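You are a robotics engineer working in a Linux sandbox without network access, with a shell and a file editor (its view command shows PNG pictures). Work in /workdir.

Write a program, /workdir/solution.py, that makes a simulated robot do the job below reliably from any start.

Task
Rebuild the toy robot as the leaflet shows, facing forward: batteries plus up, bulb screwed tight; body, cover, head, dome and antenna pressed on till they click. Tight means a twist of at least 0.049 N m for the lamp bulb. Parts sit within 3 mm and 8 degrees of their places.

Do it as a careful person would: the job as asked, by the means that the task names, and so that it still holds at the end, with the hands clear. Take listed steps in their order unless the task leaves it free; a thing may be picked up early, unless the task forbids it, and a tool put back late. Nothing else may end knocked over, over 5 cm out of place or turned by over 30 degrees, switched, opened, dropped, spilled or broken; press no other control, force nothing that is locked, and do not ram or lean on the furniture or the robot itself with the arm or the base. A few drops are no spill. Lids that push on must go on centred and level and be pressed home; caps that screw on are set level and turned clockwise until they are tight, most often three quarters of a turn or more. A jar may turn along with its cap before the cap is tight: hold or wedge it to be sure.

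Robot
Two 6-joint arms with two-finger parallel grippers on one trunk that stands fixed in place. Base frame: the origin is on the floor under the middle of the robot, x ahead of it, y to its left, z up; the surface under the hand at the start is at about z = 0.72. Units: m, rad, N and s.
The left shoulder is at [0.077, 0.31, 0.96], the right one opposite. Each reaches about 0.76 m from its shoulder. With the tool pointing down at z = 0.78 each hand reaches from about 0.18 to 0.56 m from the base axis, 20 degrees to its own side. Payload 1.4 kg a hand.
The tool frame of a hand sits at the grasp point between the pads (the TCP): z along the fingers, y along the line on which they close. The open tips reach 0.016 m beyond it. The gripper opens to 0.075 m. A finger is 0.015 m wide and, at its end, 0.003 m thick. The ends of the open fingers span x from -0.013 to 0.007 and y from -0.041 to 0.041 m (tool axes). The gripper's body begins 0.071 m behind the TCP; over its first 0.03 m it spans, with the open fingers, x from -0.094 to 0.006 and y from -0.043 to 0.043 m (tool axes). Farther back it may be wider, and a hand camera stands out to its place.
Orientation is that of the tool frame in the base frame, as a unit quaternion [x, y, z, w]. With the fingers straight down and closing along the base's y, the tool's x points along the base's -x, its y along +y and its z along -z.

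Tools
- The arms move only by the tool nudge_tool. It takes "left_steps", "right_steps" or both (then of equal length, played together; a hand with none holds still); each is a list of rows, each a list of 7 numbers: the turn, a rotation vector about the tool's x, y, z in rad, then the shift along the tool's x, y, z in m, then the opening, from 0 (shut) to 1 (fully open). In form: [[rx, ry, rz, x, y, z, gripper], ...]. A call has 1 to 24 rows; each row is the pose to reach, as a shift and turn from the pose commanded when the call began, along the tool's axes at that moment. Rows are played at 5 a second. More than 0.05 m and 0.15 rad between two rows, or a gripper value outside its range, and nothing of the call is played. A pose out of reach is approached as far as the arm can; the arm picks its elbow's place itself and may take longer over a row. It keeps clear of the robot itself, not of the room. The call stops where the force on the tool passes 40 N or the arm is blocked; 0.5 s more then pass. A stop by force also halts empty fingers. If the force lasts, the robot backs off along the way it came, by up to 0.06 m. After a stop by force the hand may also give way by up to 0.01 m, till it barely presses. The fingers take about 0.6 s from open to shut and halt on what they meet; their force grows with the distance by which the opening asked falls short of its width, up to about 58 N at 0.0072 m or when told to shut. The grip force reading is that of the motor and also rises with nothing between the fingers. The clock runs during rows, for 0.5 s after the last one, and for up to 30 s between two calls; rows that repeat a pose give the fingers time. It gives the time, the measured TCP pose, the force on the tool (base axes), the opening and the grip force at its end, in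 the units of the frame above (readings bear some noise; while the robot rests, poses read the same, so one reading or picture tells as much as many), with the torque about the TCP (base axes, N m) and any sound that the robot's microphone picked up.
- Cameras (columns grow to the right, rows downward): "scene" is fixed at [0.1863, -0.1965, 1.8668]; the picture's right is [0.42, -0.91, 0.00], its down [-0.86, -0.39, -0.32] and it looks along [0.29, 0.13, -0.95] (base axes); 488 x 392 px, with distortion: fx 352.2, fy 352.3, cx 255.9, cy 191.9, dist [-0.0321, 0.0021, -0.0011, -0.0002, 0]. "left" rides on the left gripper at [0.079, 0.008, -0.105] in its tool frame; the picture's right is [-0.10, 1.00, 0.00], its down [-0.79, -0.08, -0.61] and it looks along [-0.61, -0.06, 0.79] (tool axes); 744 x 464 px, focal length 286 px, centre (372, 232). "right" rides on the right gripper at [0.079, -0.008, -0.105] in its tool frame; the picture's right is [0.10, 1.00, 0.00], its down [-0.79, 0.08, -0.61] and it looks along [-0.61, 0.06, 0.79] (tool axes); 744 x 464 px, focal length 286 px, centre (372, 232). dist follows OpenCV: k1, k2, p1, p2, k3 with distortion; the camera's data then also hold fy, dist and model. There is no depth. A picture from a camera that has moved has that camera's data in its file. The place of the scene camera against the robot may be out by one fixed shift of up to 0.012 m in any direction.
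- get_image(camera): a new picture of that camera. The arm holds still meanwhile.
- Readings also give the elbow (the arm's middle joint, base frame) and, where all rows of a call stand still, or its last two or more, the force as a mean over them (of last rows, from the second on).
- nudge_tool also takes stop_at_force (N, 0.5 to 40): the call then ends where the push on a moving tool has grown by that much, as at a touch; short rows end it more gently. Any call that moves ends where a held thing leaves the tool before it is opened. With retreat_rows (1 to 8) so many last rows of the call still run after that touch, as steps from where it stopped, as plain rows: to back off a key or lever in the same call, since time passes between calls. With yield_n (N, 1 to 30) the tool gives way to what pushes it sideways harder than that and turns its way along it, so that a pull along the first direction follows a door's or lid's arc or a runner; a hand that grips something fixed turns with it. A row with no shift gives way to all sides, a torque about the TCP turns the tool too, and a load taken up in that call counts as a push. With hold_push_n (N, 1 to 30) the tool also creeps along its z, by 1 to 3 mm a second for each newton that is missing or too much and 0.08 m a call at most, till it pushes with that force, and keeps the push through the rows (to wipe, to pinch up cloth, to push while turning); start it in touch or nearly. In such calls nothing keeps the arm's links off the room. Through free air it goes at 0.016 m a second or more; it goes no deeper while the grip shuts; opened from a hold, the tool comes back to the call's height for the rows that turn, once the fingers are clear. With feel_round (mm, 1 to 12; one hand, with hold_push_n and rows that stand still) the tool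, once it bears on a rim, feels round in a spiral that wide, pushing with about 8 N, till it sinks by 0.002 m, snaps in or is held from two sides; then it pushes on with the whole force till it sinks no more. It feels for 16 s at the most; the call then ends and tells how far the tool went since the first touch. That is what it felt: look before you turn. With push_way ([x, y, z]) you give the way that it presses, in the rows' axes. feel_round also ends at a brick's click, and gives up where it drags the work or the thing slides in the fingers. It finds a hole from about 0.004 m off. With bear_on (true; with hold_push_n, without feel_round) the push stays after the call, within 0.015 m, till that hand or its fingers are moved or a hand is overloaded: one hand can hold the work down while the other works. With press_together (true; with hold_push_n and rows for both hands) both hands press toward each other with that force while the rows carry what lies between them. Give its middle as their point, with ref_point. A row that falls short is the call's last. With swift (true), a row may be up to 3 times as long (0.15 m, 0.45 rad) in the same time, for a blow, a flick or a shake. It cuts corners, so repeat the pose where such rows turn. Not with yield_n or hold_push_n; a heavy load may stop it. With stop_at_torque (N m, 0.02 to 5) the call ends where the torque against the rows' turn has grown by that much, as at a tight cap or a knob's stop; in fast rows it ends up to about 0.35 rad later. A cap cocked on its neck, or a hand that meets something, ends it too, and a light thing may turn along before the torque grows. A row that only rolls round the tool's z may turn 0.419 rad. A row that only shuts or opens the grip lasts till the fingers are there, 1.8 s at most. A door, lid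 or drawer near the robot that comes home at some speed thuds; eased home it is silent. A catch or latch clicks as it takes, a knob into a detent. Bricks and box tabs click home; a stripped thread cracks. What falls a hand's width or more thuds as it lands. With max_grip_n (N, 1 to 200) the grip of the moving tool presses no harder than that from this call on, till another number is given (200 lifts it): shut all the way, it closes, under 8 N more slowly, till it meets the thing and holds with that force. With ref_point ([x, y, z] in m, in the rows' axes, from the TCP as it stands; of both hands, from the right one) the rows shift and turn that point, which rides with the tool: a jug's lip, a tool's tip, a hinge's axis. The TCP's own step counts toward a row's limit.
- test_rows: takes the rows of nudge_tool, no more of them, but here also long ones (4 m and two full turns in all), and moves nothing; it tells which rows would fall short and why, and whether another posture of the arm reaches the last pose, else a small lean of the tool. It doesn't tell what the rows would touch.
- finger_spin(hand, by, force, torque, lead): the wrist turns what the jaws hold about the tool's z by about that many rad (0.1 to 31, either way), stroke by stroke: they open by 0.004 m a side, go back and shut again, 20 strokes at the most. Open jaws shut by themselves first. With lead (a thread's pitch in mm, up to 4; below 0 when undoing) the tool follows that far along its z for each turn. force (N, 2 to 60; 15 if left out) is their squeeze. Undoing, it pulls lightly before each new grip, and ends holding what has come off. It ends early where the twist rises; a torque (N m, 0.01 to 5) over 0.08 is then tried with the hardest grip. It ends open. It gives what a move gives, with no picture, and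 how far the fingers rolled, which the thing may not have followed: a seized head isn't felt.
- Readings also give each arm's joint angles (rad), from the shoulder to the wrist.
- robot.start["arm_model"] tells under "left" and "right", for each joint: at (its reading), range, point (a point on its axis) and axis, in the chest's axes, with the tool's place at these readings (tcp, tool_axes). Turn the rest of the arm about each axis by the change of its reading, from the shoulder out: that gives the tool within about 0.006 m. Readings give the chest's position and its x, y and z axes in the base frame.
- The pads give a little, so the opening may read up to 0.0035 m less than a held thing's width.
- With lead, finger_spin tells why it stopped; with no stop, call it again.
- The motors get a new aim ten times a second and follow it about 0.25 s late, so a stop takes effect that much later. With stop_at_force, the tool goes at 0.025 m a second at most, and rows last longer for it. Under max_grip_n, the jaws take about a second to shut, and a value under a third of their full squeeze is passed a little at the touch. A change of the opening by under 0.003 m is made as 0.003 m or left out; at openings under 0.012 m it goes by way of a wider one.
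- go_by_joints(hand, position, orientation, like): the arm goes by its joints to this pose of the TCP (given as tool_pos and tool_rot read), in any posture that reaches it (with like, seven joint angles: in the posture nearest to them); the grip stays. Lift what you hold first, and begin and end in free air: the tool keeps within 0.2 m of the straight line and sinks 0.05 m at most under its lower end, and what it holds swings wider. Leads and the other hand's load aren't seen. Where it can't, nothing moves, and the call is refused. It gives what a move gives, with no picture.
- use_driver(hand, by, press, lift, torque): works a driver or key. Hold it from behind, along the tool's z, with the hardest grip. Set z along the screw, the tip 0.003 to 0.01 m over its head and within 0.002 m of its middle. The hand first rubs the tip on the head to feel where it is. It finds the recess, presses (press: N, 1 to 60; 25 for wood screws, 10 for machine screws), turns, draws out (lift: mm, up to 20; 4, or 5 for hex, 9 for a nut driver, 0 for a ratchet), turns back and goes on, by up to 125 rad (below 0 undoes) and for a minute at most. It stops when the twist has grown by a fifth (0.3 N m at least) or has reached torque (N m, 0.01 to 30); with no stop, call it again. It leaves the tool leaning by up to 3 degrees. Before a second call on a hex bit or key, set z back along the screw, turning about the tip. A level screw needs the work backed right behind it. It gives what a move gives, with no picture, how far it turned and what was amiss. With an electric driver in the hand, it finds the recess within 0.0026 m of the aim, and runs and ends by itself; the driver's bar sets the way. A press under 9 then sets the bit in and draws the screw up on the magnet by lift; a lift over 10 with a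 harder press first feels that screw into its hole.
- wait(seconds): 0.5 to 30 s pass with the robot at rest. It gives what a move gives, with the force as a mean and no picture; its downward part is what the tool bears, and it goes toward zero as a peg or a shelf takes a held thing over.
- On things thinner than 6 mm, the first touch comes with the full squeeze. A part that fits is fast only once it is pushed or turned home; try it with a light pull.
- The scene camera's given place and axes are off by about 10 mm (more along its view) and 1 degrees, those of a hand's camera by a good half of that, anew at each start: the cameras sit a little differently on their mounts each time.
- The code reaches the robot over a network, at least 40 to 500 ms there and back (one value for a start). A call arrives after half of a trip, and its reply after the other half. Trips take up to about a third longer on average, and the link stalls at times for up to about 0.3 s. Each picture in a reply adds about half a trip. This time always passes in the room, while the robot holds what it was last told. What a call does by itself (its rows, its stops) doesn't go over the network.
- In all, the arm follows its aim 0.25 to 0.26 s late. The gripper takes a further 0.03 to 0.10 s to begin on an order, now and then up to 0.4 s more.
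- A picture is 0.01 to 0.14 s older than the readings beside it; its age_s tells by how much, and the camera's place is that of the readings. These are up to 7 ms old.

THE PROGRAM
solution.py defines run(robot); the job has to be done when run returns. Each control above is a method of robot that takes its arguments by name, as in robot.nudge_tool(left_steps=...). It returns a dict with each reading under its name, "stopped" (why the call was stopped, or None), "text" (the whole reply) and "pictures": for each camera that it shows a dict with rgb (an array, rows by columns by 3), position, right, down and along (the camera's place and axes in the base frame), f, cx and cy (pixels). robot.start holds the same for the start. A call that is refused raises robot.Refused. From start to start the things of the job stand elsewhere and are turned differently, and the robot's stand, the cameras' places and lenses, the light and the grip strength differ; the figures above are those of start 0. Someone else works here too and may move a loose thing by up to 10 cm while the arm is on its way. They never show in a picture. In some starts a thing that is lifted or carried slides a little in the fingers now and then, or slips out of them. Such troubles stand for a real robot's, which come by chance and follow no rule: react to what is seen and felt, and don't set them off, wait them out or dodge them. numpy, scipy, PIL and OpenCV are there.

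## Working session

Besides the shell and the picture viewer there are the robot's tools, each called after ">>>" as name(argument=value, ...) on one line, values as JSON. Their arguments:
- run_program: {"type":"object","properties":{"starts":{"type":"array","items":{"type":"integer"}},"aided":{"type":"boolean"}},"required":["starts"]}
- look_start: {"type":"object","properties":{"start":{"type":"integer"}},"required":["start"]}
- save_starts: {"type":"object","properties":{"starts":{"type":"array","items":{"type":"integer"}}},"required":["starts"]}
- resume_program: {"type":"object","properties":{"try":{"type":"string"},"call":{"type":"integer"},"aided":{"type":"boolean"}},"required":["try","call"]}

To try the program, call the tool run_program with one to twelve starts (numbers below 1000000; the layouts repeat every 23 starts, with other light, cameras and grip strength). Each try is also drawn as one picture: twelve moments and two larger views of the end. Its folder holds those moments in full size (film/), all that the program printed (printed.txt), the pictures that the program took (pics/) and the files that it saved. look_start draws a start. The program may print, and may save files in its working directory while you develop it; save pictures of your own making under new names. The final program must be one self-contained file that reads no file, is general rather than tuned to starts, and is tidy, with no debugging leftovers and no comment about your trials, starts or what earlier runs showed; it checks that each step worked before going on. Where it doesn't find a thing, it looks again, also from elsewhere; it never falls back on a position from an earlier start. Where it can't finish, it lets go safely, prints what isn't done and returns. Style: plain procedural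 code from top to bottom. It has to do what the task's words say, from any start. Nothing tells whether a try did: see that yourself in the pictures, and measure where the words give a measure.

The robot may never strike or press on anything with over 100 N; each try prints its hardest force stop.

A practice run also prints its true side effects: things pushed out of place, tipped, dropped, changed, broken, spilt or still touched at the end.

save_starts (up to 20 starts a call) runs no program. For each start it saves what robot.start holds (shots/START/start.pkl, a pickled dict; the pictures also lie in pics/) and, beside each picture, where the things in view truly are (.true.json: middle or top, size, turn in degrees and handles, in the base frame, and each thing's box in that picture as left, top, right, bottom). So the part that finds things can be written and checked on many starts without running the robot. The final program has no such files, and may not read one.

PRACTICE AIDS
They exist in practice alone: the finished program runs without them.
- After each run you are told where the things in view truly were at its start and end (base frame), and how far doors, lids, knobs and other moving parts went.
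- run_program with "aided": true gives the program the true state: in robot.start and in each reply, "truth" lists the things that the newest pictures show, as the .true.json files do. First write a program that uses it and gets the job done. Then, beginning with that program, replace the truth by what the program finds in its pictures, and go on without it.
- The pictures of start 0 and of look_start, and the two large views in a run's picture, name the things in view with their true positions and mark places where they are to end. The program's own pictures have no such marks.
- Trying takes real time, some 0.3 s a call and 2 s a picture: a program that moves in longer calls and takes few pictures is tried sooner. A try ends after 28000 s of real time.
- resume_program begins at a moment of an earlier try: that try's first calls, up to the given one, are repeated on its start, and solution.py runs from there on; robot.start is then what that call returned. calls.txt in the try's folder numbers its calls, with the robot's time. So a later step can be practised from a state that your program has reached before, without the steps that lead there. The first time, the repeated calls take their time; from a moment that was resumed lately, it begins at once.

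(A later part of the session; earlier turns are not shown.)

```bash
cd /workdir && cat src/e_room.py src/f_motion.py
```

```text
# ---------------------------------------------------------------- Keeping clear of things

AMPLE = 0.03
APART = 0.01  # more room between the two arms
TRUNK = (0.14, 1.03)  # how far forward and up the robot's own stand and shoulders go


@functools.cache
def gripper_balls(opening):
    """Balls (x, y, z, radius) that fill the fingers and then the gripper's body and camera, for an opening in mm."""
    balls = []
    for z, count in ((13.5, 4), (9.5, 5), (5, 5), (0, 5), (-6, 5), (-13, 5), (-22, 4), (-32, 4), (-44, 3), (-57, 4)):
        x, inner, outer = np.reshape([np.interp(-z, -FINGER[:, 0], column) for column in FINGER[:, 1:].T], (2, 3)).T
        radius = (outer - inner) / 2
        ends = np.c_[x + radius * BOTH, inner + radius + opening / 2, [z, z], radius]
        balls += [ball * [1, s, 1, 1] for ball in np.linspace(*ends, count) for s in BOTH]
    balls += [(x, y, -77, 16) for x in (-80, -56, -32, -8) for y in (-34, -12, 12, 34)]
    balls += [(x, y, -60, 8) for x in (-84, -68) for y in np.linspace(-1, 1, 6) * max(30, opening / 2 + 13)]
    balls += [(-44, 0, z, 34) for z in (-110, -140, -170)] + [(0, 0, -105, 15), (25, 0, -108, 15), (52, 0, -112, 16), (88, 0, -116, 24)]
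    return np.array(balls) * MM


def depth_of(kind, grips):
    """How far back from each grip the fingers are clear of the thing."""
    model = model_of(kind)
    x, _, z, _ = np.moveaxis(placed(inv(grips), np.pad(np.vstack([model['skin'][:150, :3], model['corners']]), ((0, 0), (0, 1)))), -1, 0)
    return np.where(x < 9 * MM, 15 * MM + np.minimum(x + 7 * MM, 0) - z, 0).max(-1)


def back_of(kind, grips):
    """From how far back the hand sets out for each grip."""
    return np.maximum(depth_of(kind, grips) + 0.012, 0.03)


def placed(T, balls):
    points = balls[:, :3] @ np.swapaxes(T[..., :3, :3], -1, -2) + T[..., None, :3, 3]
    return np.concatenate([points, np.broadcast_to(balls[:, 3:], points.shape[:-1] + (1,))], -1)


def thing_balls(name):
    points = np.vstack([shape(name)['skin'][:60, :3], shape(name)['corners'][::len(shape(name)['corners']) // 24 + 1]])
    return np.c_[points, np.zeros(len(points))]


def hand_balls(hand):
    """The gripper and what it holds, in the tool's frame."""
    load = [placed(frames[name]['pose'], thing_balls(name)) for name in riding(hand)]
    return np.vstack([gripper_balls(round(arms[hand]['width'] / MM))] + load)


def arm_balls(hand, q):
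    links = link_poses(hand, q + joint_error(hand, q))
    elbow, wrist, last = (links[i][..., :3, 3] for i in (2, 3, 4))
    points = np.stack([elbow + (wrist - elbow) * k / 4 for k in range(5)] + [last], -2)
    motors = placed(links[3], np.array([(60, 0, -40, 30)]) * MM), placed(links[4], np.array([(70, 0, -5, 36)]) * MM)
    return np.concatenate([np.concatenate([points, np.full(points.shape[:-1] + (1,), 0.045)], -1), *motors], -2)


def gap_to(model, T, balls):
    """The least distance from each set of balls to a model at T, up to an ample one."""
    flat, prisms = balls.reshape(-1, 4), model['prisms']
    gap = np.full(len(flat), AMPLE)
    points = apply(inv(T), flat[:, :3])
    low, high = model['corners'].min(0), model['corners'].max(0)
    near = np.flatnonzero(np.maximum(low - points, points - high).max(1) < flat[:, 3] + AMPLE)
    d = np.abs(points[near, None] - prisms[:, :3]) - prisms[:, 3:6]
    side = np.linalg.norm(np.maximum(d[..., :2], 0), axis=2) + np.minimum(d[..., :2].max(2), 0) - prisms[:, 6]
    d = np.hypot(np.maximum(side, 0), np.maximum(d[..., 2], 0)) + np.minimum(np.maximum(side, d[..., 2]), 0)
    gap[near] = np.minimum(AMPLE, d.min(1) - flat[near, 3])
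    return gap.reshape(balls.shape[:-1]).min(-1)


def gap_to_room(balls, leave_out=()):
    """The same to the table, the robot's trunk and all that stands about."""
    x, z = balls[..., 0] - balls[..., 3], balls[..., 2] - balls[..., 3]
    gap = np.minimum(np.minimum(z - TABLE, np.maximum(x - TRUNK[0], z - TRUNK[1])).min(-1), AMPLE)
    low, high = (balls[..., :3] - balls[..., 3:]).reshape(-1, 3).min(0), (balls[..., :3] + balls[..., 3:]).reshape(-1, 3).max(0)
    for name in known() + ['shop'] * ('shop' in now):
        T = now['shop'] if name == 'shop' else where(name)
        middle = apply(T, shape(name)['middle'])
        if name not in leave_out and np.linalg.norm(middle - np.clip(middle, low, high)) < shape(name)['radius'] + AMPLE:
            gap = np.minimum(gap, gap_to(shape(name), T, balls))
    return gap


def gap_to_arm(hand, q, balls):
    """The same to an arm at these joint angles."""
    own = hand_balls(hand)
    own = np.vstack([placed(tool_at(hand, q), own[(own[:, 3] > 0.005) | (np.arange(len(own)) % 5 == 0)]), arm_balls(hand, q)])
    flat = balls.reshape(-1, 4)
    gap = np.full(len(flat), AMPLE)
    reach = flat[:, 3:] + 0.045 + APART + AMPLE
    near = np.flatnonzero(((flat[:, :3] > own[:, :3].min(0) - reach) & (flat[:, :3] < own[:, :3].max(0) + reach)).all(1))
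    gap[near] = np.minimum(AMPLE, (cdist(flat[near, :3], own[:, :3]) - own[:, 3]).min(1) - flat[near, 3] - APART)
    return gap.reshape(balls.shape[:-1]).min(-1)


def gap_at(hand, q, other_arm=True):
    """How clear of everything the arm, with its jaws and load as they are, would be at these joint angles."""
    balls = np.concatenate([placed(tool_at(hand, q), hand_balls(hand)), arm_balls(hand, q)], -2)
    gap = gap_to_room(balls, riding(hand) + riding(OTHER[hand]))
    return np.minimum(gap, gap_to_arm(OTHER[hand], arms[OTHER[hand]]['q'], balls)) if other_arm else gap


def travel_of(a, b):
    """About how far (m) the gripper goes between two sets of joint angles."""
    return np.linalg.norm((a - b) * [0.45, 0.45, 0.35, 0.2, 0.17, 0.1], axis=-1)


def find_way(hand, goal):
    """Closely spaced joint angles that lead clear of everything to the goal, and the gap at each; None if there is no way."""
    ends = np.array([arms[hand]['q'], goal])
    tools, end_gaps = tool_at(hand, ends), gap_at(hand, ends)
    if end_gaps[1] < -2 * MM:
        return None
    inward = unit((shoulder(hand) - tools[:, :3, 3]) * [1, 1, 0])
    asides = [shift(inward * back + [0, 0, up]) @ tools for up in (0.02, 0.05, 0.1, 0.17) for back in (0, 0.04, 0.12)]
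    asides += [tools @ rise(-back) for back in (0.03, 0.07, 0.12)]
    chance = np.random.default_rng(1)
    strays = ends[0] + chance.random((50, 1)) * (ends[1] - ends[0]) + chance.normal([0, -0.4, 0.1, 0, 0, 0], 0.3, (50, 6))
    nodes = np.vstack([joints_for(hand, np.vstack(asides)), strays])
    nodes = nodes[leeway(nodes) > 0.05]
    nodes = np.vstack([ends, nodes[gap_at(hand, nodes) > min(0.008, end_gaps.min())]])
    cost, legs = travel_of(nodes[:, None], nodes) + 0.04, {}
    for _ in range(150):
        came_from, route = dijkstra(cost, indices=1, return_predecessors=True)[1], [0]
        while route[-1] > 1 or len(route) == 1:
            route.append(came_from[route[-1]])
        if route[-1] < 0:
            return None
        for a, b in zip(route, route[1:]):
            if (a, b) not in legs:
                q = np.linspace(nodes[a], nodes[b], int(travel_of(nodes[a], nodes[b]) / 0.008) + 2)[1:]
                legs[a, b] = q, gap_at(hand, q)
                needed = np.minimum(0.018, (end_gaps - 2 * MM + 0.15 * travel_of(q[:, None], ends)).min(1))
                if (legs[a, b][1] < needed).any():
                    cost[a, b] = cost[b, a] = np.inf
                    break
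        else:
            return [np.concatenate(part) for part in zip(*[legs[leg] for leg in zip(route, route[1:])])]
    return None


# ---------------------------------------------------------------- Moving soft arms

STIFFNESS = np.array([80, 80, 80, 10, 10, 10.0])                # N m / rad
FRICTION = np.array([5.5, 7, 4.5, 9, 9.5, 9]) * 1e-3            # how far an unloaded joint trails its aim as it slides
JUMP = np.array([1.2, 3, 3, 1.8, 1.8, 2]) * 1e-3                # how far off a short slide may end
CREEPING = np.array([0.055, 0.01, 0.025, 0.05, 0.035, 0.05])    # the share of a smaller lead that a joint makes up in a second
WEIGHTS = dict(base=5, body=1.4, cover=0.6, head=0.6, leg=0.45, battery=0.23, arm=0.25)  # N
SLIDES = np.array(list(itertools.product((False, True), repeat=6)))
ROW_TIME = 0.2


def leads(hand, q):
    """How far the aim must lead each joint to bear the weights, and how much farther to make it slide."""
    load = [(WEIGHTS.get(kind_of(name), 0.1), 6, apply(frames[name]['pose'], shape(name)['middle'])) for name in riding(hand)]
    own, load = own_weight(q), own_weight(q, load)
    return arms[hand]['bias'] - (0.04 * own + load) / STIFFNESS, FRICTION + np.abs(own + load) * [0, 0.14, 0.14, 0.07, 0.07, 0] / STIFFNESS


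def at_rest(hand):
    """The aim that leaves the joints unstrained where they stand."""
    return arms[hand]['q'] + leads(hand, arms[hand]['q'])[0]


def rows_for(hand, aims):
    steps = inv(forward(hand, arms[hand]['aim'])) @ forward(hand, np.array(aims))
    return [untwist(step).tolist() + [float(np.clip(arms[hand]['opening'] / (75 * MM), 0, 1))] for step in steps]


def play(hand, aims, opening=None, **options):
    """Plays joint aims as rows. After a stop the arm is eased where it stands."""
    arm = arms[hand]
    arm['opening'] = arm['opening'] if opening is None else min(opening, 75 * MM)
    aims, rows = np.clip(aims, LOWEST - [0, 0, 0.1, 0, 0, 0], HIGHEST), []
    for a, b in zip([arm['aim'], *aims], aims):
        step = inv(forward(hand, a)) @ forward(hand, b)
        rows += list(np.linspace(a, b, int(max(np.linalg.norm(step[:3, 3]) / 0.044, angle_of(step) / 0.135)) + 2)[1:])
    for first in range(0, len(rows), 24):
        reply = now['robot'].nudge_tool(**{hand + '_steps': rows_for(hand, rows[first:first + 24])}, **options)
        take_in(reply)
        arm['aim'] = rows[:first + 24][-1]
        if reply['stopped'] or 'out of reach' in reply['text']:
            ease(hand)
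            raise RuntimeError(f'the {hand} arm was stopped ({reply["stopped"] or "out of reach"})')


def ease(hand):
    """Sets the arm's aim to where it stands."""
    arms[hand]['aim'] = np.clip(at_rest(hand), LOWEST - [0, 0, 0.1, 0, 0, 0], HIGHEST)
    T = forward(hand, arms[hand]['aim'])
    try:
        take_in(now['robot'].go_by_joints(hand=hand, position=T[:3, 3].tolist(), orientation=Rotation.from_matrix(T[:3, :3]).as_quat().tolist(),
                                          like=list(now['reply'][hand + '_joint angles'])))
    except now['robot'].Refused:
        print(f'The {hand} arm could not be eased.')


def follow(hand, way, opening=None, **options):
    """Leads the joints along a way by as much as they trail, and leaves them unstrained at its end."""
    arm, (bearing, friction) = arms[hand], leads(hand, way)
    steps, sense = np.diff([arm['q'], *way], axis=0), [np.zeros(6)]
    for step in steps:
        sense.append(np.clip(sense[-1] + step / 0.003, -1, 1))
    aims = way + bearing + friction * sense[1:]
    play(hand, [*aims, aims[-1], aims[-1], way[-1] + bearing[-1]], opening, **options)
    return np.abs(steps[-5:].sum(0)) > 0.02


def glide(hand, T, pace=0.008, opening=None, **options):
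    """Moves the tool in a straight line, by so much a row."""
    start = where(hand)
    change = untwist(inv(start) @ T)
    count = int(max(np.linalg.norm(change[3:]), 0.1 * np.linalg.norm(change[:3])) / pace) + 2
    way = joints_for(hand, np.array([start @ twist(change * (k + 1) / count) for k in range(count)]))
    if leeway(way).min() < -0.02:
        raise RuntimeError(f'a pose is out of the {hand} arm\'s reach')
    follow(hand, way, opening, **options)


def passable(hand, way, then):
    """Asks the robot whether an arm could go this way, and then the other arm that, without meeting each other or its body."""
    way, other = way[np.linspace(len(way) - 1, 0, min(len(way), 20)).astype(int)[::-1]], OTHER[hand]
    rows = {hand + '_steps': rows_for(hand, [*way] + [way[-1]] * len(then)), other + '_steps': rows_for(other, [arms[other]['aim']] * len(way) + [*then])}
    return 'would meet' not in now['robot'].test_rows(**rows)['text']


def go(hand, goal, opening=None, beside=None):
    """Takes the arm to these joint angles by a clear way, slowly where that is narrow.

    The other arm makes room if it must, unless it is to stay and to go on through the joint angles given as beside.
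    """
    arm, other = arms[hand], OTHER[hand]
    if opening is not None and abs(opening - arm['opening']) > 2 * MM and not riding(hand):
        set_jaws(hand, opening)
    found = find_way(hand, goal)
    if found is None or not passable(hand, found[0], beside or []):
        if beside is None and travel_of(arms[other]['q'], home(other)) > 0.03:
            go(other, home(other), beside=[])
            return go(hand, goal, beside=[])
        raise RuntimeError(f'the {hand} arm has no clear way')
    way = np.vstack([arm['q'], found[0]])
    pace = np.minimum(np.clip(1.4 * found[1], 0.01, 0.04), 0.007 + 0.7 * travel_of(way[1:], goal))
    rows = np.r_[0, np.cumsum(travel_of(way[1:], way[:-1]) / pace)]
    times = np.linspace(0, rows[-1], int(rows[-1]) + 2)[1:]
    slid = follow(hand, np.array([np.interp(times, rows, joint) for joint in way.T]).T)
    if np.abs(arm['q'] - goal).max() > 0.06:
        ease(hand)
        raise RuntimeError(f'the {hand} arm fell short')
    arm.update(bias=arm['bias'] + 0.08 * slid * np.clip(goal - arm['q'], -0.008, 0.008), drag=np.zeros((2, 6)))


def home(hand):
    return backward(hand, shift([0.29, 0.4 * SIDE[hand], 0.97]) @ DOWN)


def set_jaws(hand, opening, **options):
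    play(hand, [arms[hand]['aim']], opening, **options)


def relax(hand):
    """Takes the strain off the joints where they stand."""
    play(hand, np.linspace(arms[hand]['aim'], at_rest(hand), 4)[1:])


def point_rates(hand, point):
    """How each joint turns the tool and shifts one of its points, in the room's axes."""
    q = arms[hand]['q']
    return adjoint(inv(pose(where(hand)[:3, :3].T, point))) @ jacobian(hand, q + joint_error(hand, q))


def miss_of(hand, T, point):
    """The turn and the shift of one of the tool's points that are still to be made, in the room's axes."""
    tool = where(hand)
    return np.r_[untwist(T @ inv(tool))[:3], apply(T, point) - apply(tool, point)]


def inch(hand, miss, rates):
    """Makes up a small miss by sliding as few joints as will do; the others creep, with leads too small to make them jump."""
    arm, (bearing, friction) = arms[hand], leads(hand, arms[hand]['q'])
    counts = np.where(SLIDES.any(1), 7, 18)
    reach = np.where(SLIDES, 0.03, 0.6 * friction * CREEPING * ROW_TIME * counts[:, None])
    scaled = rates * reach[:, None]
    pulls = np.linalg.inv(np.eye(6) + scaled @ np.swapaxes(scaled, 1, 2)) @ miss
    best = np.argmin(pulls @ miss + SLIDES @ np.sum((rates * JUMP) ** 2, 0))
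    step, slides, count, start = reach[best] * (pulls[best] @ scaled[best]), SLIDES[best], counts[best], arm['q']
    way, share = ((step > 0).astype(int), np.arange(6)), CREEPING * ROW_TIME * count
    trail = friction + arm['drag'][way]
    lead = np.where(slides, trail, np.minimum(1.5 * np.abs(step) / share, 0.6 * trail)) * np.sign(step)
    step = np.where(slides, step, lead * share)
    aims = start + bearing + lead + np.outer(np.minimum(np.arange(count) / (count - 4), 1), step)
    play(hand, [*aims, start + bearing + step])
    slid = slides | ((arm['q'] - start - step) * np.sign(step) > 0.002)
    arm['drag'][way] = np.where(slid, np.clip((aims[-1] - bearing - arm['q']) * np.sign(step) - friction, -0.005, 0.008), arm['drag'][way])


def bring(hand, T, point, degrees, millimetres, tries=5):
    """Brings the tool and one of its points this near to a pose."""
    weight = 1 / np.sqrt(np.diag(spread(degrees, millimetres)))
    if np.linalg.norm(miss_of(hand, T, point)[3:]) > 0.007:
        glide(hand, T, 0.005)
    for _ in range(tries):
        if np.linalg.norm(weight * miss_of(hand, T, point)) > 1:
            inch(hand, weight * miss_of(hand, T, point), weight[:, None] * point_rates(hand, point))


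def dip(hand, point, depth):
    """Lowers or raises a point of the tool by the shoulder alone. The other joints stick, so it keeps its line."""
    only, step = np.eye(6)[1], -depth / point_rates(hand, point)[5, 1]
    lead = at_rest(hand) + only * np.sign(step) * (leads(hand, arms[hand]['q'])[1] + arms[hand]['drag'][int(step > 0)])
    play(hand, [lead + only * step * share for share in (0, 0.25, 0.5, 0.75, 1, 1, 1)] + [at_rest(hand) + only * step])


def press(hand, point, force, sway=0.0):
    """Bears straight down with a point of the tool, each joint leading by as much as it will give, and may sway round (both in N)."""
    give, friction = point_rates(hand, point)[3:] / STIFFNESS, leads(hand, arms[hand]['q'])[1]
    aim = at_rest(hand) - force * give[2] - friction * np.tanh(force * give[2] / 0.015)
    sides = sway * np.array([(np.cos(a), np.sin(a)) for a in np.arange(12) * np.pi / 5]) @ give[:2]
    circle = aim + sides + FRICTION * np.tanh(sides / 0.004) if sway else []
    play(hand, [*np.linspace(arms[hand]['aim'], aim, 5)[1:], *circle, aim, aim])


def push_along(hand, goal, way):
    """Pushes with the fingertips along a way to a pose, a little harder each time that they stick."""
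    force, before = 0.5, np.inf
    for _ in range(22):
        left = miss_of(hand, goal, TIPS_END)[3:] @ way
        if left < 3 * MM:
            break
        force, before = min(force + (before - left < 3.5 * MM), 12), left
        q = joints_for(hand, shift(-way * max(left - 8 * MM, 0)) @ goal)
        (bearing, friction), lead = leads(hand, q), force * way @ point_rates(hand, TIPS_END)[3:] / STIFFNESS
        aim = q + bearing + lead + friction * np.tanh((q - arms[hand]['q'] + lead) / 0.006)
        play(hand, [*np.linspace(arms[hand]['aim'], aim, 4)[1:], aim])
    relax(hand)
```

```bash
cd /workdir && cat src/g_sight.py
```

```text
# ---------------------------------------------------------------- Seeing where things are

UP, X, Y = (0, 0), 0, 1
WAYS = dict(  # how each kind of thing may lie: an axis, and the degrees by which it is turned about that
    rack=[UP], tray=[UP], base=[UP], body=[(X, 90), (Y, 90), (Y, -90), UP, (X, -90)], cover=[UP, (X, 90), (X, -90)],
    head=[UP, (X, 90), (X, -90), (Y, 90), (Y, -90), (X, 180)], arm=[UP, (X, 90), (X, -90), (Y, 90)],
    panel=[UP, (X, 90), (X, -90)], leg=[UP, (X, 90), (Y, 90)], battery=[UP, (X, 90)], dome=[UP, (X, 90), (X, 137), (X, 180)],
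    bulb=[UP, (X, 90)], antenna=[(X, 90)])
TELLS = [  # a colour that gives a kind away, the least and most of it that shows (square mm), and the score that a fit must reach
    ('base', 'teal', 2500, 12000, 0.62), ('body', 'red', 1500, 10000, 0.62), ('cover', 'teal', 1500, 9000, 0.6), ('head', 'red', 25, 800, 0.61),
    ('arm', 'red', 50, 900, 0.63), ('panel', 'cream', 400, 3500, 0.55), ('leg', 'stripe', 50, 1200, 0.65), ('battery', 'green', 80, 800, 0.65),
    ('dome', 'red', 60, 330, 0.62), ('dome', 'glass', 500, 2500, 0.63), ('bulb', 'orange', 70, 450, 0.5), ('antenna', 'red', 40, 220, 0.56)]
BERTHS = [  # where a kind is kept on its foam (mm)
    ('cover', 'rack', (-30, -3, 16)), ('arm', 'rack', (-75, 65, 21)), ('arm', 'rack', (30, 65, 21)), ('panel', 'tray', (52, -65, 3.5))]
ROUND = ('battery', 'bulb', 'dome', 'antenna')
FOUND, SURE = 0.62, 0.75


def lying(kind, way):
    """The pose of a thing that lies in this way on the ground, with its middle over the origin."""
    R, model = turn(way[0], way[1] * DEG), model_of(kind)
    return shift(-np.r_[apply(R, model['middle'])[:2], apply(R, model['corners'])[:, 2].min()]) @ R


def headings(kind, way, step):
    whole = step if kind in ROUND and way[1] % 180 == 0 else 180 if kind == 'leg' else 360
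    return turn(2, np.arange(0, whole, step) * DEG)


@functools.cache
def lookalikes(kind):
    """The turns of a thing that change its looks only in details."""
    cube = [pose(R, np.zeros(3)) for R in np.round(Rotation.create_group('O').as_matrix())]
    turns = dict(head=cube, body=[R for R in cube if R[1, 1]], leg=[turn(2, np.pi / 2)], battery=[turn(0, np.pi)],
                 bulb=[turn(0, np.pi)], rack=[], tray=[], dome=[], antenna=[]).get(kind, [turn(2, np.pi)])
    centre = shift(dict(head=(0, 0, 0.02), body=(0, 0, 0.035), arm=(0.0223, 0, 0)).get(kind, model_of(kind)['middle'] * [0, 0, 1]))
    return [centre @ R @ inv(centre) for R in turns if angle_of(R) > 0.1]


def evidence(found):
    return (found['score'] - 0.4) * found['shown']


def weigh_rivals(view, name, found, others, rivals):
    """Tries a fit's lookalikes, given as pairs of turn and lag. Gives the best fit and, if that is the same, the rivals still in the race."""
    prior = adjoint(shift(shape(name)['middle'])) @ spread(4, 4) @ adjoint(shift(-shape(name)['middle']))
    fits = [fit(view, shape(name), found['pose'] @ S, prior, others) for S in [np.eye(4)] + [S for S, _ in rivals]]
    lags = [lag + evidence(fits[0]) - evidence(other) for (_, lag), other in zip(rivals, fits[1:])]
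    if min(lags, default=0) < -1:
        return fits[1 + np.argmin(lags)], None
    return found, [(S, lag) for (S, _), lag in zip(rivals, lags) if lag < 5 + 0.15 * evidence(fits[0])]


def screens_for(eye, name, point, radius):
    """The grippers and the things that may hide a ball from a camera's pose."""
    screens = [(gripper_screens(round(arms[hand]['width'] / MM)), inv(where(hand)) @ eye, 1 * MM) for hand in SIDE]
    ray = point - eye[:3, 3]
    for other in known():
        to = middle_of(other) - eye[:3, 3]
        nearest = np.clip(to @ ray / (ray @ ray), 0, 1) * ray
        if other != name and np.linalg.norm(to - nearest) < radius + shape(other)['radius']:
            screens.append((shape(other)['screens'], inv(where(other)) @ eye, -0.7 * MM))
    return screens


def believe(view, model, T, J, found, coarseness=0.25):
    """Hands a fit to the filter. However many edges it rests on, it is good only to a part of a pixel."""
    point = apply(found['pose'], model['middle'])
    pixel, ray = coarseness * point[2] / view['f'], unit(apply(inv(found['pose']), np.zeros(3)) - model['middle'])
    A = adjoint(shift(model['middle']))
    floor = np.diag([model['radius'] ** -2] * 3 + [1.0] * 3)
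    floor[3:, 3:] += np.outer(ray, ray) * (point[2] / model['radius']) ** 2
    soften = np.linalg.inv(np.eye(6) + found['information'] @ A @ floor @ A.T * pixel ** 2) * ramp(found['score'], 0.3, 0.8) ** 2
    learn(J, soften @ found['information'], soften @ (found['pull'] + found['information'] @ untwist(inv(T) @ found['pose'])))


def fit_near(view, model, T, prior, others):
    """Fits a model that is expected at T, sliding it into place first where that is in doubt."""
    A = adjoint(shift(-model['middle']))
    about = A @ prior @ A.T
    scale = view['f'] / apply(T, model['middle'])[2]
    aside = scale * np.sqrt(np.trace((T[:3, :3] @ about[3:, 3:] @ T[:3, :3].T)[:2, :2]))
    turned = scale * model['radius'] * np.sqrt(np.trace(about[:3, :3]) / 6)
    starts = [T] * int(aside < 4) + [start for _, start in slide(view, model, T, 3 * aside + 4, others, 2) if aside > 1.5]
    widths = [width for width in (6, 4) if width < 2 * turned] + [2.5, 1.4, 0.8]
    return max((fit(view, model, start, prior, others, T, widths) for start in starts or [T]), key=lambda found: found['score'])


def might_move(name):
    """What has moved if a thing is not in its place, by what covariance, and by which turns of the thing besides.

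    It slides in the jaws or on the table; a part that is home goes with the whole toy.
    """
    frame = frames[name]
    if frame['on'] in SIDE:
        pads = inv(frame['pose']) @ shift(TIPS)
        return name, play_in_jaws(name, 6, 4), pads @ turn(1, np.array([0, 14, -14, 28, -28]) * DEG) @ inv(pads)
    if frame['on'] != 'room' and frame.get('home'):
        return might_move(frame['on'])
    flat = np.array([0.02, 0.02, 1]) if frame['resting'] else np.ones(3)
    return name, spread_about(where(name), shape(name)['middle'], 5 * flat, 5 * flat[[2, 2, 0]]), [np.eye(4)]


def sight(view, hand, name):
    """Corrects a thing's place by a picture. Gives how well it showed, or None if too little of it is in view."""
    model, frame = shape(name), frames[name]
    T, J = relative(hand + ' camera', name)
    if apply(T, model['middle'])[2] < 0.04:
        return None
    others = screens_for(where(hand + ' camera'), name, middle_of(name), model['radius'])
    shown = outline(view, model, T, others)[2].sum()
    if shown < 9 or shown < 0.25 * outline(view | dict(centre=view['size'] * 5, size=view['size'] * 10), model, T)[2].sum():
        return None
    prior = J @ now['P'] @ J.T + spread(0.1, 0.1)
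    found = fit_near(view, model, T, prior, others)
    if found['score'] < SURE and (shown > 50 or not frame.get('home')):
        mover, moved, turns = might_move(name)
        wider = prior + J[:, SPAN[mover]] @ moved @ J[:, SPAN[mover]].T
        second = max((fit_near(view, model, T @ S, wider, others) for S in turns[:5 if found['score'] < 0.55 else 1]), key=evidence)
        if second['score'] > max(FOUND, found['score'] + max(0.07, 3 / shown)) and second['shown'] > 0.7 * shown:
            found = second
            loosen(mover, moved * max(1, angle_of(inv(T) @ found['pose']) / (8 * DEG)) ** 2)
    frame['misses'] = (frame['misses'] + 1) * (found['score'] < 0.45)
    frame['trust'] = 0 if frame['misses'] else max(frame['trust'], quality(found))
    frame['best'] = max(frame['best'], frame['trust'])
    if frame['misses']:
        return found['score']
    if frame.get('rivals') and 'step' not in frame:
        found, frame['rivals'] = weigh_rivals(view, name, found, others, frame['rivals'])
        if frame['rivals'] is None:
            adopt(view, hand, name, found, frame['on'])
            return found['score']
    believe(view, model, T, J, found)
    rest_on_ground(name)
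    return found['score']


def ground_under(points):
    """The height of the table or of the foam under each point."""
    height = np.full(len(points), TABLE)
    for foam in set(FOAMS) & set(frames):
        height[(np.abs(apply(inv(where(foam)), points)[:, :2]) < [0.1, 0.095]).all(1)] = TABLE + 0.016
    return height


def rest_on_ground(name):
    """Once a thing is seen to lie flat on the table or on foam, tells the filter that it does so exactly."""
    frame, kind, T = frames[name], kind_of(name), where(name)
    if frame['on'] != 'room' or frame['resting']:
        return
    middle, corners = middle_of(name), apply(T, shape(name)['corners'])
    ground = np.full(1, TABLE) if name in FOAMS else ground_under(corners + 0.004 * unit(corners - middle))
    for way in WAYS[kind]:
        flat = lying(kind, way)
        up = flat[2, :3] if kind not in ROUND else np.r_[np.linalg.norm(flat[2, :2]) * unit(T[2, :2]), flat[2, 2]]
        tilt = np.cross(T[:3, :3] @ up, [0, 0, 1])
        height = ground[0] + apply(flat, shape(name)['middle'])[2]
        sunk = ground[0] > TABLE and way == UP and kind in ('battery', 'panel', 'bulb', 'arm')
        if np.ptp(ground) == 0 and not sunk and T[2, :3] @ up > np.cos(8 * DEG) and abs(height - middle[2]) < (0.03 if name in FOAMS else 0.008):
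            wanted = shift([*middle[:2], height]) @ twist([*tilt, 0, 0, 0]) @ shift(-middle) @ T
            slack = 3 if kind in ROUND and way != UP else 0.15
            assume('room', name, wanted, shape(name)['middle'], [slack, slack, 1e3], [1e4, 1e4, 0.4])
            frame['resting'] = True


def ray_point(view, eye, pixel, height):
    """Where a pixel's ray meets a height, and at what depth."""
    ray = eye[:3, :3] @ np.r_[(pixel - view['centre']) / view['f'], 1]
    depth = (height - eye[2, 3]) / min(ray[2], -1e-6)
    return eye[:3, 3] + depth * ray, depth


def loose_patches(view, hand, colour, least, most):
    """The pixels in the middle of those patches of a colour on the table that no known thing accounts for."""
    eye, mask = where(hand + ' camera'), (view['colours'][COLOURS.index(colour)] > 128).astype(np.uint8)
    plain = colour in ('stripe', 'glass', 'cream')
    covers = [(gripper_screens(round(arms[h]['width'] / MM)), where(h)) for h in SIDE if plain or h == hand]
    covers += [(shape(name)['screens'], where(name)) for name in known() if not frames[name]['misses']
               and (colour == 'glass' if name in FOAMS else plain or COLOURS.index(colour) in shape(name)['skin'][:, 6])]
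    covers += [(shape('shop')['screens'], now['shop'])] if 'shop' in now else []
    for screens, T in covers:
        for corners in screens['corners']:
            corners = apply(inv(eye) @ T, corners)
            if corners[:, 2].min() > 0.01:
                ring = cv2.convexHull(np.round(project(view, corners)).astype(np.int32))
                cv2.polylines(cv2.fillConvexPoly(mask, ring, 0), [ring], True, 0, 7)
    mask = cv2.morphologyEx(mask, cv2.MORPH_OPEN if colour == 'glass' else cv2.MORPH_CLOSE, np.ones((5, 5), np.uint8))
    _, _, boxes, pixels = cv2.connectedComponentsWithStats(mask)
    patches = []
    for area, pixel in sorted(zip(boxes[1:, 4], pixels[1:]), key=lambda patch: -patch[0])[:40]:
        point, depth = ray_point(view, eye, pixel, TABLE + 0.025)
        area *= (depth / view['f'] / MM) ** 2 * depth / np.linalg.norm(point - eye[:3, 3])
        if least < area < most and 0.19 < point[0] < 0.78 and abs(point[1]) < 0.68 and depth < 0.45:
            patches.append(pixel)
    return patches[:5]


def search(view, hand, name, colour, pixel, least):
    """The best fit of a thing, lying in any of its ways, that puts one of its colours on a pixel; None if none is good."""
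    kind, model, eye = kind_of(name), shape(name), where(hand + ' camera')
    point, depth = ray_point(view, eye, pixel, TABLE + 0.025)
    others = screens_for(eye, name, point, 1.5 * model['radius'])
    size = model['radius'] * view['f'] / depth
    telling, tries = model['skin'][model['skin'][:, 6] == COLOURS.index(colour)], []
    for way in WAYS[kind]:
        for T in rise(TABLE + 0.008 * (kind != 'base')) @ headings(kind, way, 15) @ lying(kind, way):
            facing = np.maximum(telling[:, 3:6] @ T[:3, :3].T @ unit(eye[:3, 3] - point), 0) + 1e-6
            spot = apply(T, facing @ telling[:, :3] / facing.sum())
            tries += slide(view, model, inv(eye) @ shift(ray_point(view, eye, pixel, spot[2])[0] - spot) @ T, 0.55 * size + 4, others[:2])
    tries = sorted(tries, key=lambda pair: -pair[0])[:5]
    tries += [(1, inv(eye) @ where(foam) @ shift(np.multiply(berth, MM))) for kept, foam, berth in BERTHS if kept == kind and foam in frames]
    fits, centre = [], shift(model['middle'])
    for score, T in tries:
        for step in (14 * DEG, 14 * DEG, 7 * DEG) * (kind in ('head', 'body', 'dome')):
            turns = [T @ centre @ turn(axis, s * step) @ inv(centre) for axis in range(3) for s in BOTH]
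            score, T = max([(score, T)] + [pair for U in turns for pair in slide(view, model, U, 6, others[:2])], key=lambda pair: pair[0])
        prior = spread_about(eye @ T, model['middle'], 8, 12)
        found = fit(view, model, T, prior, others, None, [w for w in (6, 4) if w < size / 10] + [2.5, 2, 1.4, 0.8])
        points, colours, _ = skin_points(view, model, found['pose'], others, None)
        off = np.linalg.norm(project(view, apply(found['pose'], points[colours == COLOURS.index(colour)])) - pixel, axis=1)
        fits += [found] * int(off.min(initial=1e3) < 0.45 * size and quality(found) > least)
    return max(fits, key=evidence, default=None)


def quality(found):
    return found['score'] * found['shown'] / (found['shown'] + 3)


def adopt(view, hand, name, found, parent='room'):
    """Takes a thing that a search has found into the filter."""
    eye, rivals = where(hand + ' camera'), [(S, 0) for S in lookalikes(kind_of(name))]
    others = screens_for(eye, name, apply(eye @ found['pose'], shape(name)['middle']), shape(name)['radius'])
    found, left = weigh_rivals(view, name, found, others, rivals)
    enter(name, 'room', eye @ found['pose'], spread_about(eye @ found['pose'], shape(name)['middle'], 15, 40))
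    frames[name].update(rivals=rivals if left is None else left, trust=quality(found), best=quality(found))
    believe(view, shape(name), *relative(hand + ' camera', name), found)
    move_onto(parent, name)
    rest_on_ground(name)
    if name == 'rack':
        now.setdefault('shop', where(name))


def strayed(name, T):
    """Whether a pose lies far from where a thing was once clearly seen."""
    return frames.get(name, {}).get('best', 0) > 0.7 and np.linalg.norm(T[:3, 3] - where(name)[:3, 3]) > 0.13


def loose(kind):
    return [name for name in riding('room') if kind_of(name) == kind and 'step' not in frames[name]]


def spot_things(view, hand):
    """Searches a picture for all that is missing, the large things first."""
    for kind, colour, least, most, score in TELLS:
        names = [name for name in PARTS if kind_of(name) == kind and (name not in frames or name in loose(kind))]
        for pixel in loose_patches(view, hand, colour, least, most) if names else []:
            name = min(names, key=trust_in)
            found = trust_in(name) < 0.72 and search(view, hand, name, colour, pixel, max(score, trust_in(name) + 0.02))
            if found and (quality(found) > 0.7 or not strayed(name, where(hand + ' camera') @ found['pose'])):
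                adopt(view, hand, name, found)
        for name, foam, berth in [(name, foam, berth) for kept, foam, berth in BERTHS for name in names if kept == kind]:
            if not trust_in(foam) and trust_in(name) and where(name)[2, 2] > 0.9:
                eye, T = where(hand + ' camera'), where(name) @ shift(np.multiply(berth, -MM))
                others = screens_for(eye, foam, T[:3, 3], shape(foam)['radius'])
                found = fit_near(view, shape(foam), inv(eye) @ T, spread_about(T, np.multiply(berth, MM), 4, 6), others)
                if found['score'] > 0.7 and found['shown'] > 35:
                    adopt(view, hand, foam, found)
                    frames[name]['pose'] = where(foam) @ shift(np.multiply(berth, MM))
                    disturb(name, 4, 6)
                    sight(view, hand, name)


def trust_in(name):
    """How well a thing has shown at best; nought if it has not been found, or was not where it should have shown."""
    return frames[name]['trust'] if name in frames else 0


def take_view(hand):
    picture = now['robot'].get_image(camera=hand)['pictures'][hand]
    gain = wood_balance(picture['rgb'])
    arms[hand]['gain'] = arms[hand]['gain'] if gain is None else gain
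    return make_view(picture, arms[hand]['gain'])


def look(hand, names=None):
    """Takes a picture and corrects these things' places by it, or all places, searching it also for what is missing."""
    view = take_view(hand)
    scores = {name: sight(view, hand, name) or 0.0 for name in names or known() if name in frames}
    if names is None:
        spot_things(view, hand)
    return scores


def sight_fingers(view, hand):
    """Finds from the fingers in its picture how a camera sits on its hand."""
    model = finger_model(arms[hand]['width'] / MM)
    T, J = relative(hand + ' camera', hand)
    prior = J @ now['P'] @ J.T + spread(0.1, 0.1)
    starts = [pair for depth in np.arange(-15, 16, 5) * MM for pair in slide(view, model, rise(depth) @ T, 70)]
    fits = [fit(view, model, start, prior, (), T, (4, 2.5, 1.4, 0.8)) for start in [T] + [s for _, s in sorted(starts, key=lambda pair: -pair[0])[:3]]]
    found = max(fits, key=lambda f: f['edges'])
    if found['edges'] > 0.6:
        believe(view, model, T, J, found, 1.0)
    return found['edges'] > 0.6


def viewpoints(hand, points, distance, tilt, across):
    """Joint angles, the best first, for a camera to see these points from about this far and this many degrees off the vertical."""
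    target, other = points.mean(0), OTHER[hand]
    grid = np.meshgrid(np.arange(-180, 180, 15), np.arange(10, 81, 10), np.array([0.88, 1, 1.15, 1.35, 1.6, 2]) * distance)
    azimuth, slope, far = (values.ravel() for values in grid)
    gaze = shift(target) @ turn(2, azimuth * DEG) @ turn(1, np.pi - slope * DEG) @ rise(-far)
    screens = [(shape(name)['screens'], inv(where(name))) for name in known() if np.linalg.norm(middle_of(name) - target) < 0.25]
    screens += [(gripper_screens(round(arms[other]['width'] / MM)), inv(where(other)))] * bool(riding(other))
    unseen = [np.any([hidden(some, apply(T, point), apply(T, gaze[:, :3, 3]), -1.5 * MM) for some, T in screens] + [far < 0], 0) for point in points]
    cost = 2.5 * np.mean(unseen, 0) + ((slope - tilt) / 35) ** 2 + 2 * np.abs(np.log(far / distance))
    cost += 0 if across is None else 2 * (gaze[:, :3, 2] @ unit(across)) ** 2
    roll, aside = (values.ravel() for values in np.meshgrid(np.arange(-90, 91, 22.5), (-30, 0, 30)))
    eyes = gaze[:, None] @ (turn(2, (roll + 90) * DEG) @ turn(1, aside * DEG) @ turn(0, -23 * DEG))
    q = joints_for(hand, eyes.reshape(-1, 4, 4) @ inv(frames[hand + ' camera']['pose']))
    cost = (cost[:, None] + (roll / 200) ** 2 + (aside / 70) ** 2).ravel() + 0.7 * travel_of(q, arms[hand]['q'])
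    return q[leeway(q) > 0.08][np.argsort(cost[leeway(q) > 0.08])]


def aim_camera(hand, points, distance, tilt, across=None, beside=None):
    """Takes a camera to a viewpoint, looking across a given way if it can and clear of the other arm at the joint angles beside it."""
    choices = viewpoints(hand, points, distance, tilt, across)
    for _ in range(12):
        clear = []
        while len(choices) and not np.any(clear):
            choices = choices[len(clear):]
            q = choices[:80]
            balls = np.concatenate([placed(tool_at(hand, q), hand_balls(hand)), arm_balls(hand, q)], 1)
            gaps = [gap_to_arm(OTHER[hand], other, balls) for other in beside or []] + [gap_at(hand, q, False)] if len(q) else [[]]
            clear = np.min(gaps, 0) > 0.018
        if not np.any(clear):
            break
        choices = choices[np.argmax(clear):]
        try:
            return go(hand, choices[0], beside=beside)
        except RuntimeError:
            choices = choices[travel_of(choices, choices[0]) > 0.07]
    raise RuntimeError(f'the {hand} camera has no view of the place')


def calibrate_camera(hand):
    """Shows the camera its own fingers, at two openings, against the bare table."""
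    for place in ([0.31, 0.43, 0.87], [0.29, 0.33, 0.87], [0.33, 0.5, 0.87]):
        go(hand, backward(hand, shift(np.multiply(place, [1, SIDE[hand], 1])) @ DOWN))
        seen = []
        for opening in (75, 30):
            set_jaws(hand, opening * MM)
            seen.append(sight_fingers(take_view(hand), hand))
        set_jaws(hand, 75 * MM)
        if all(seen):
            return
    raise RuntimeError(f'the {hand} camera does not show its fingers')


def lookouts(hand, swings):
    """Joint angles from which a camera sees the middle, the far and the near part of the table, at these swings of the arm."""
    poses = []
    for out, height, lean in ((0.45, 0.90, 18), (0.53, 0.89, 32), (0.33, 0.91, 6)):
        poses += [shift(shoulder(hand) * [1, 1, 0]) @ turn(2, swing * DEG) @ shift([out, 0, height]) @ turn(1, -lean * DEG) @ DOWN for swing in swings]
        swings = swings[::-1]
    return joints_for(hand, np.array(poses))
```

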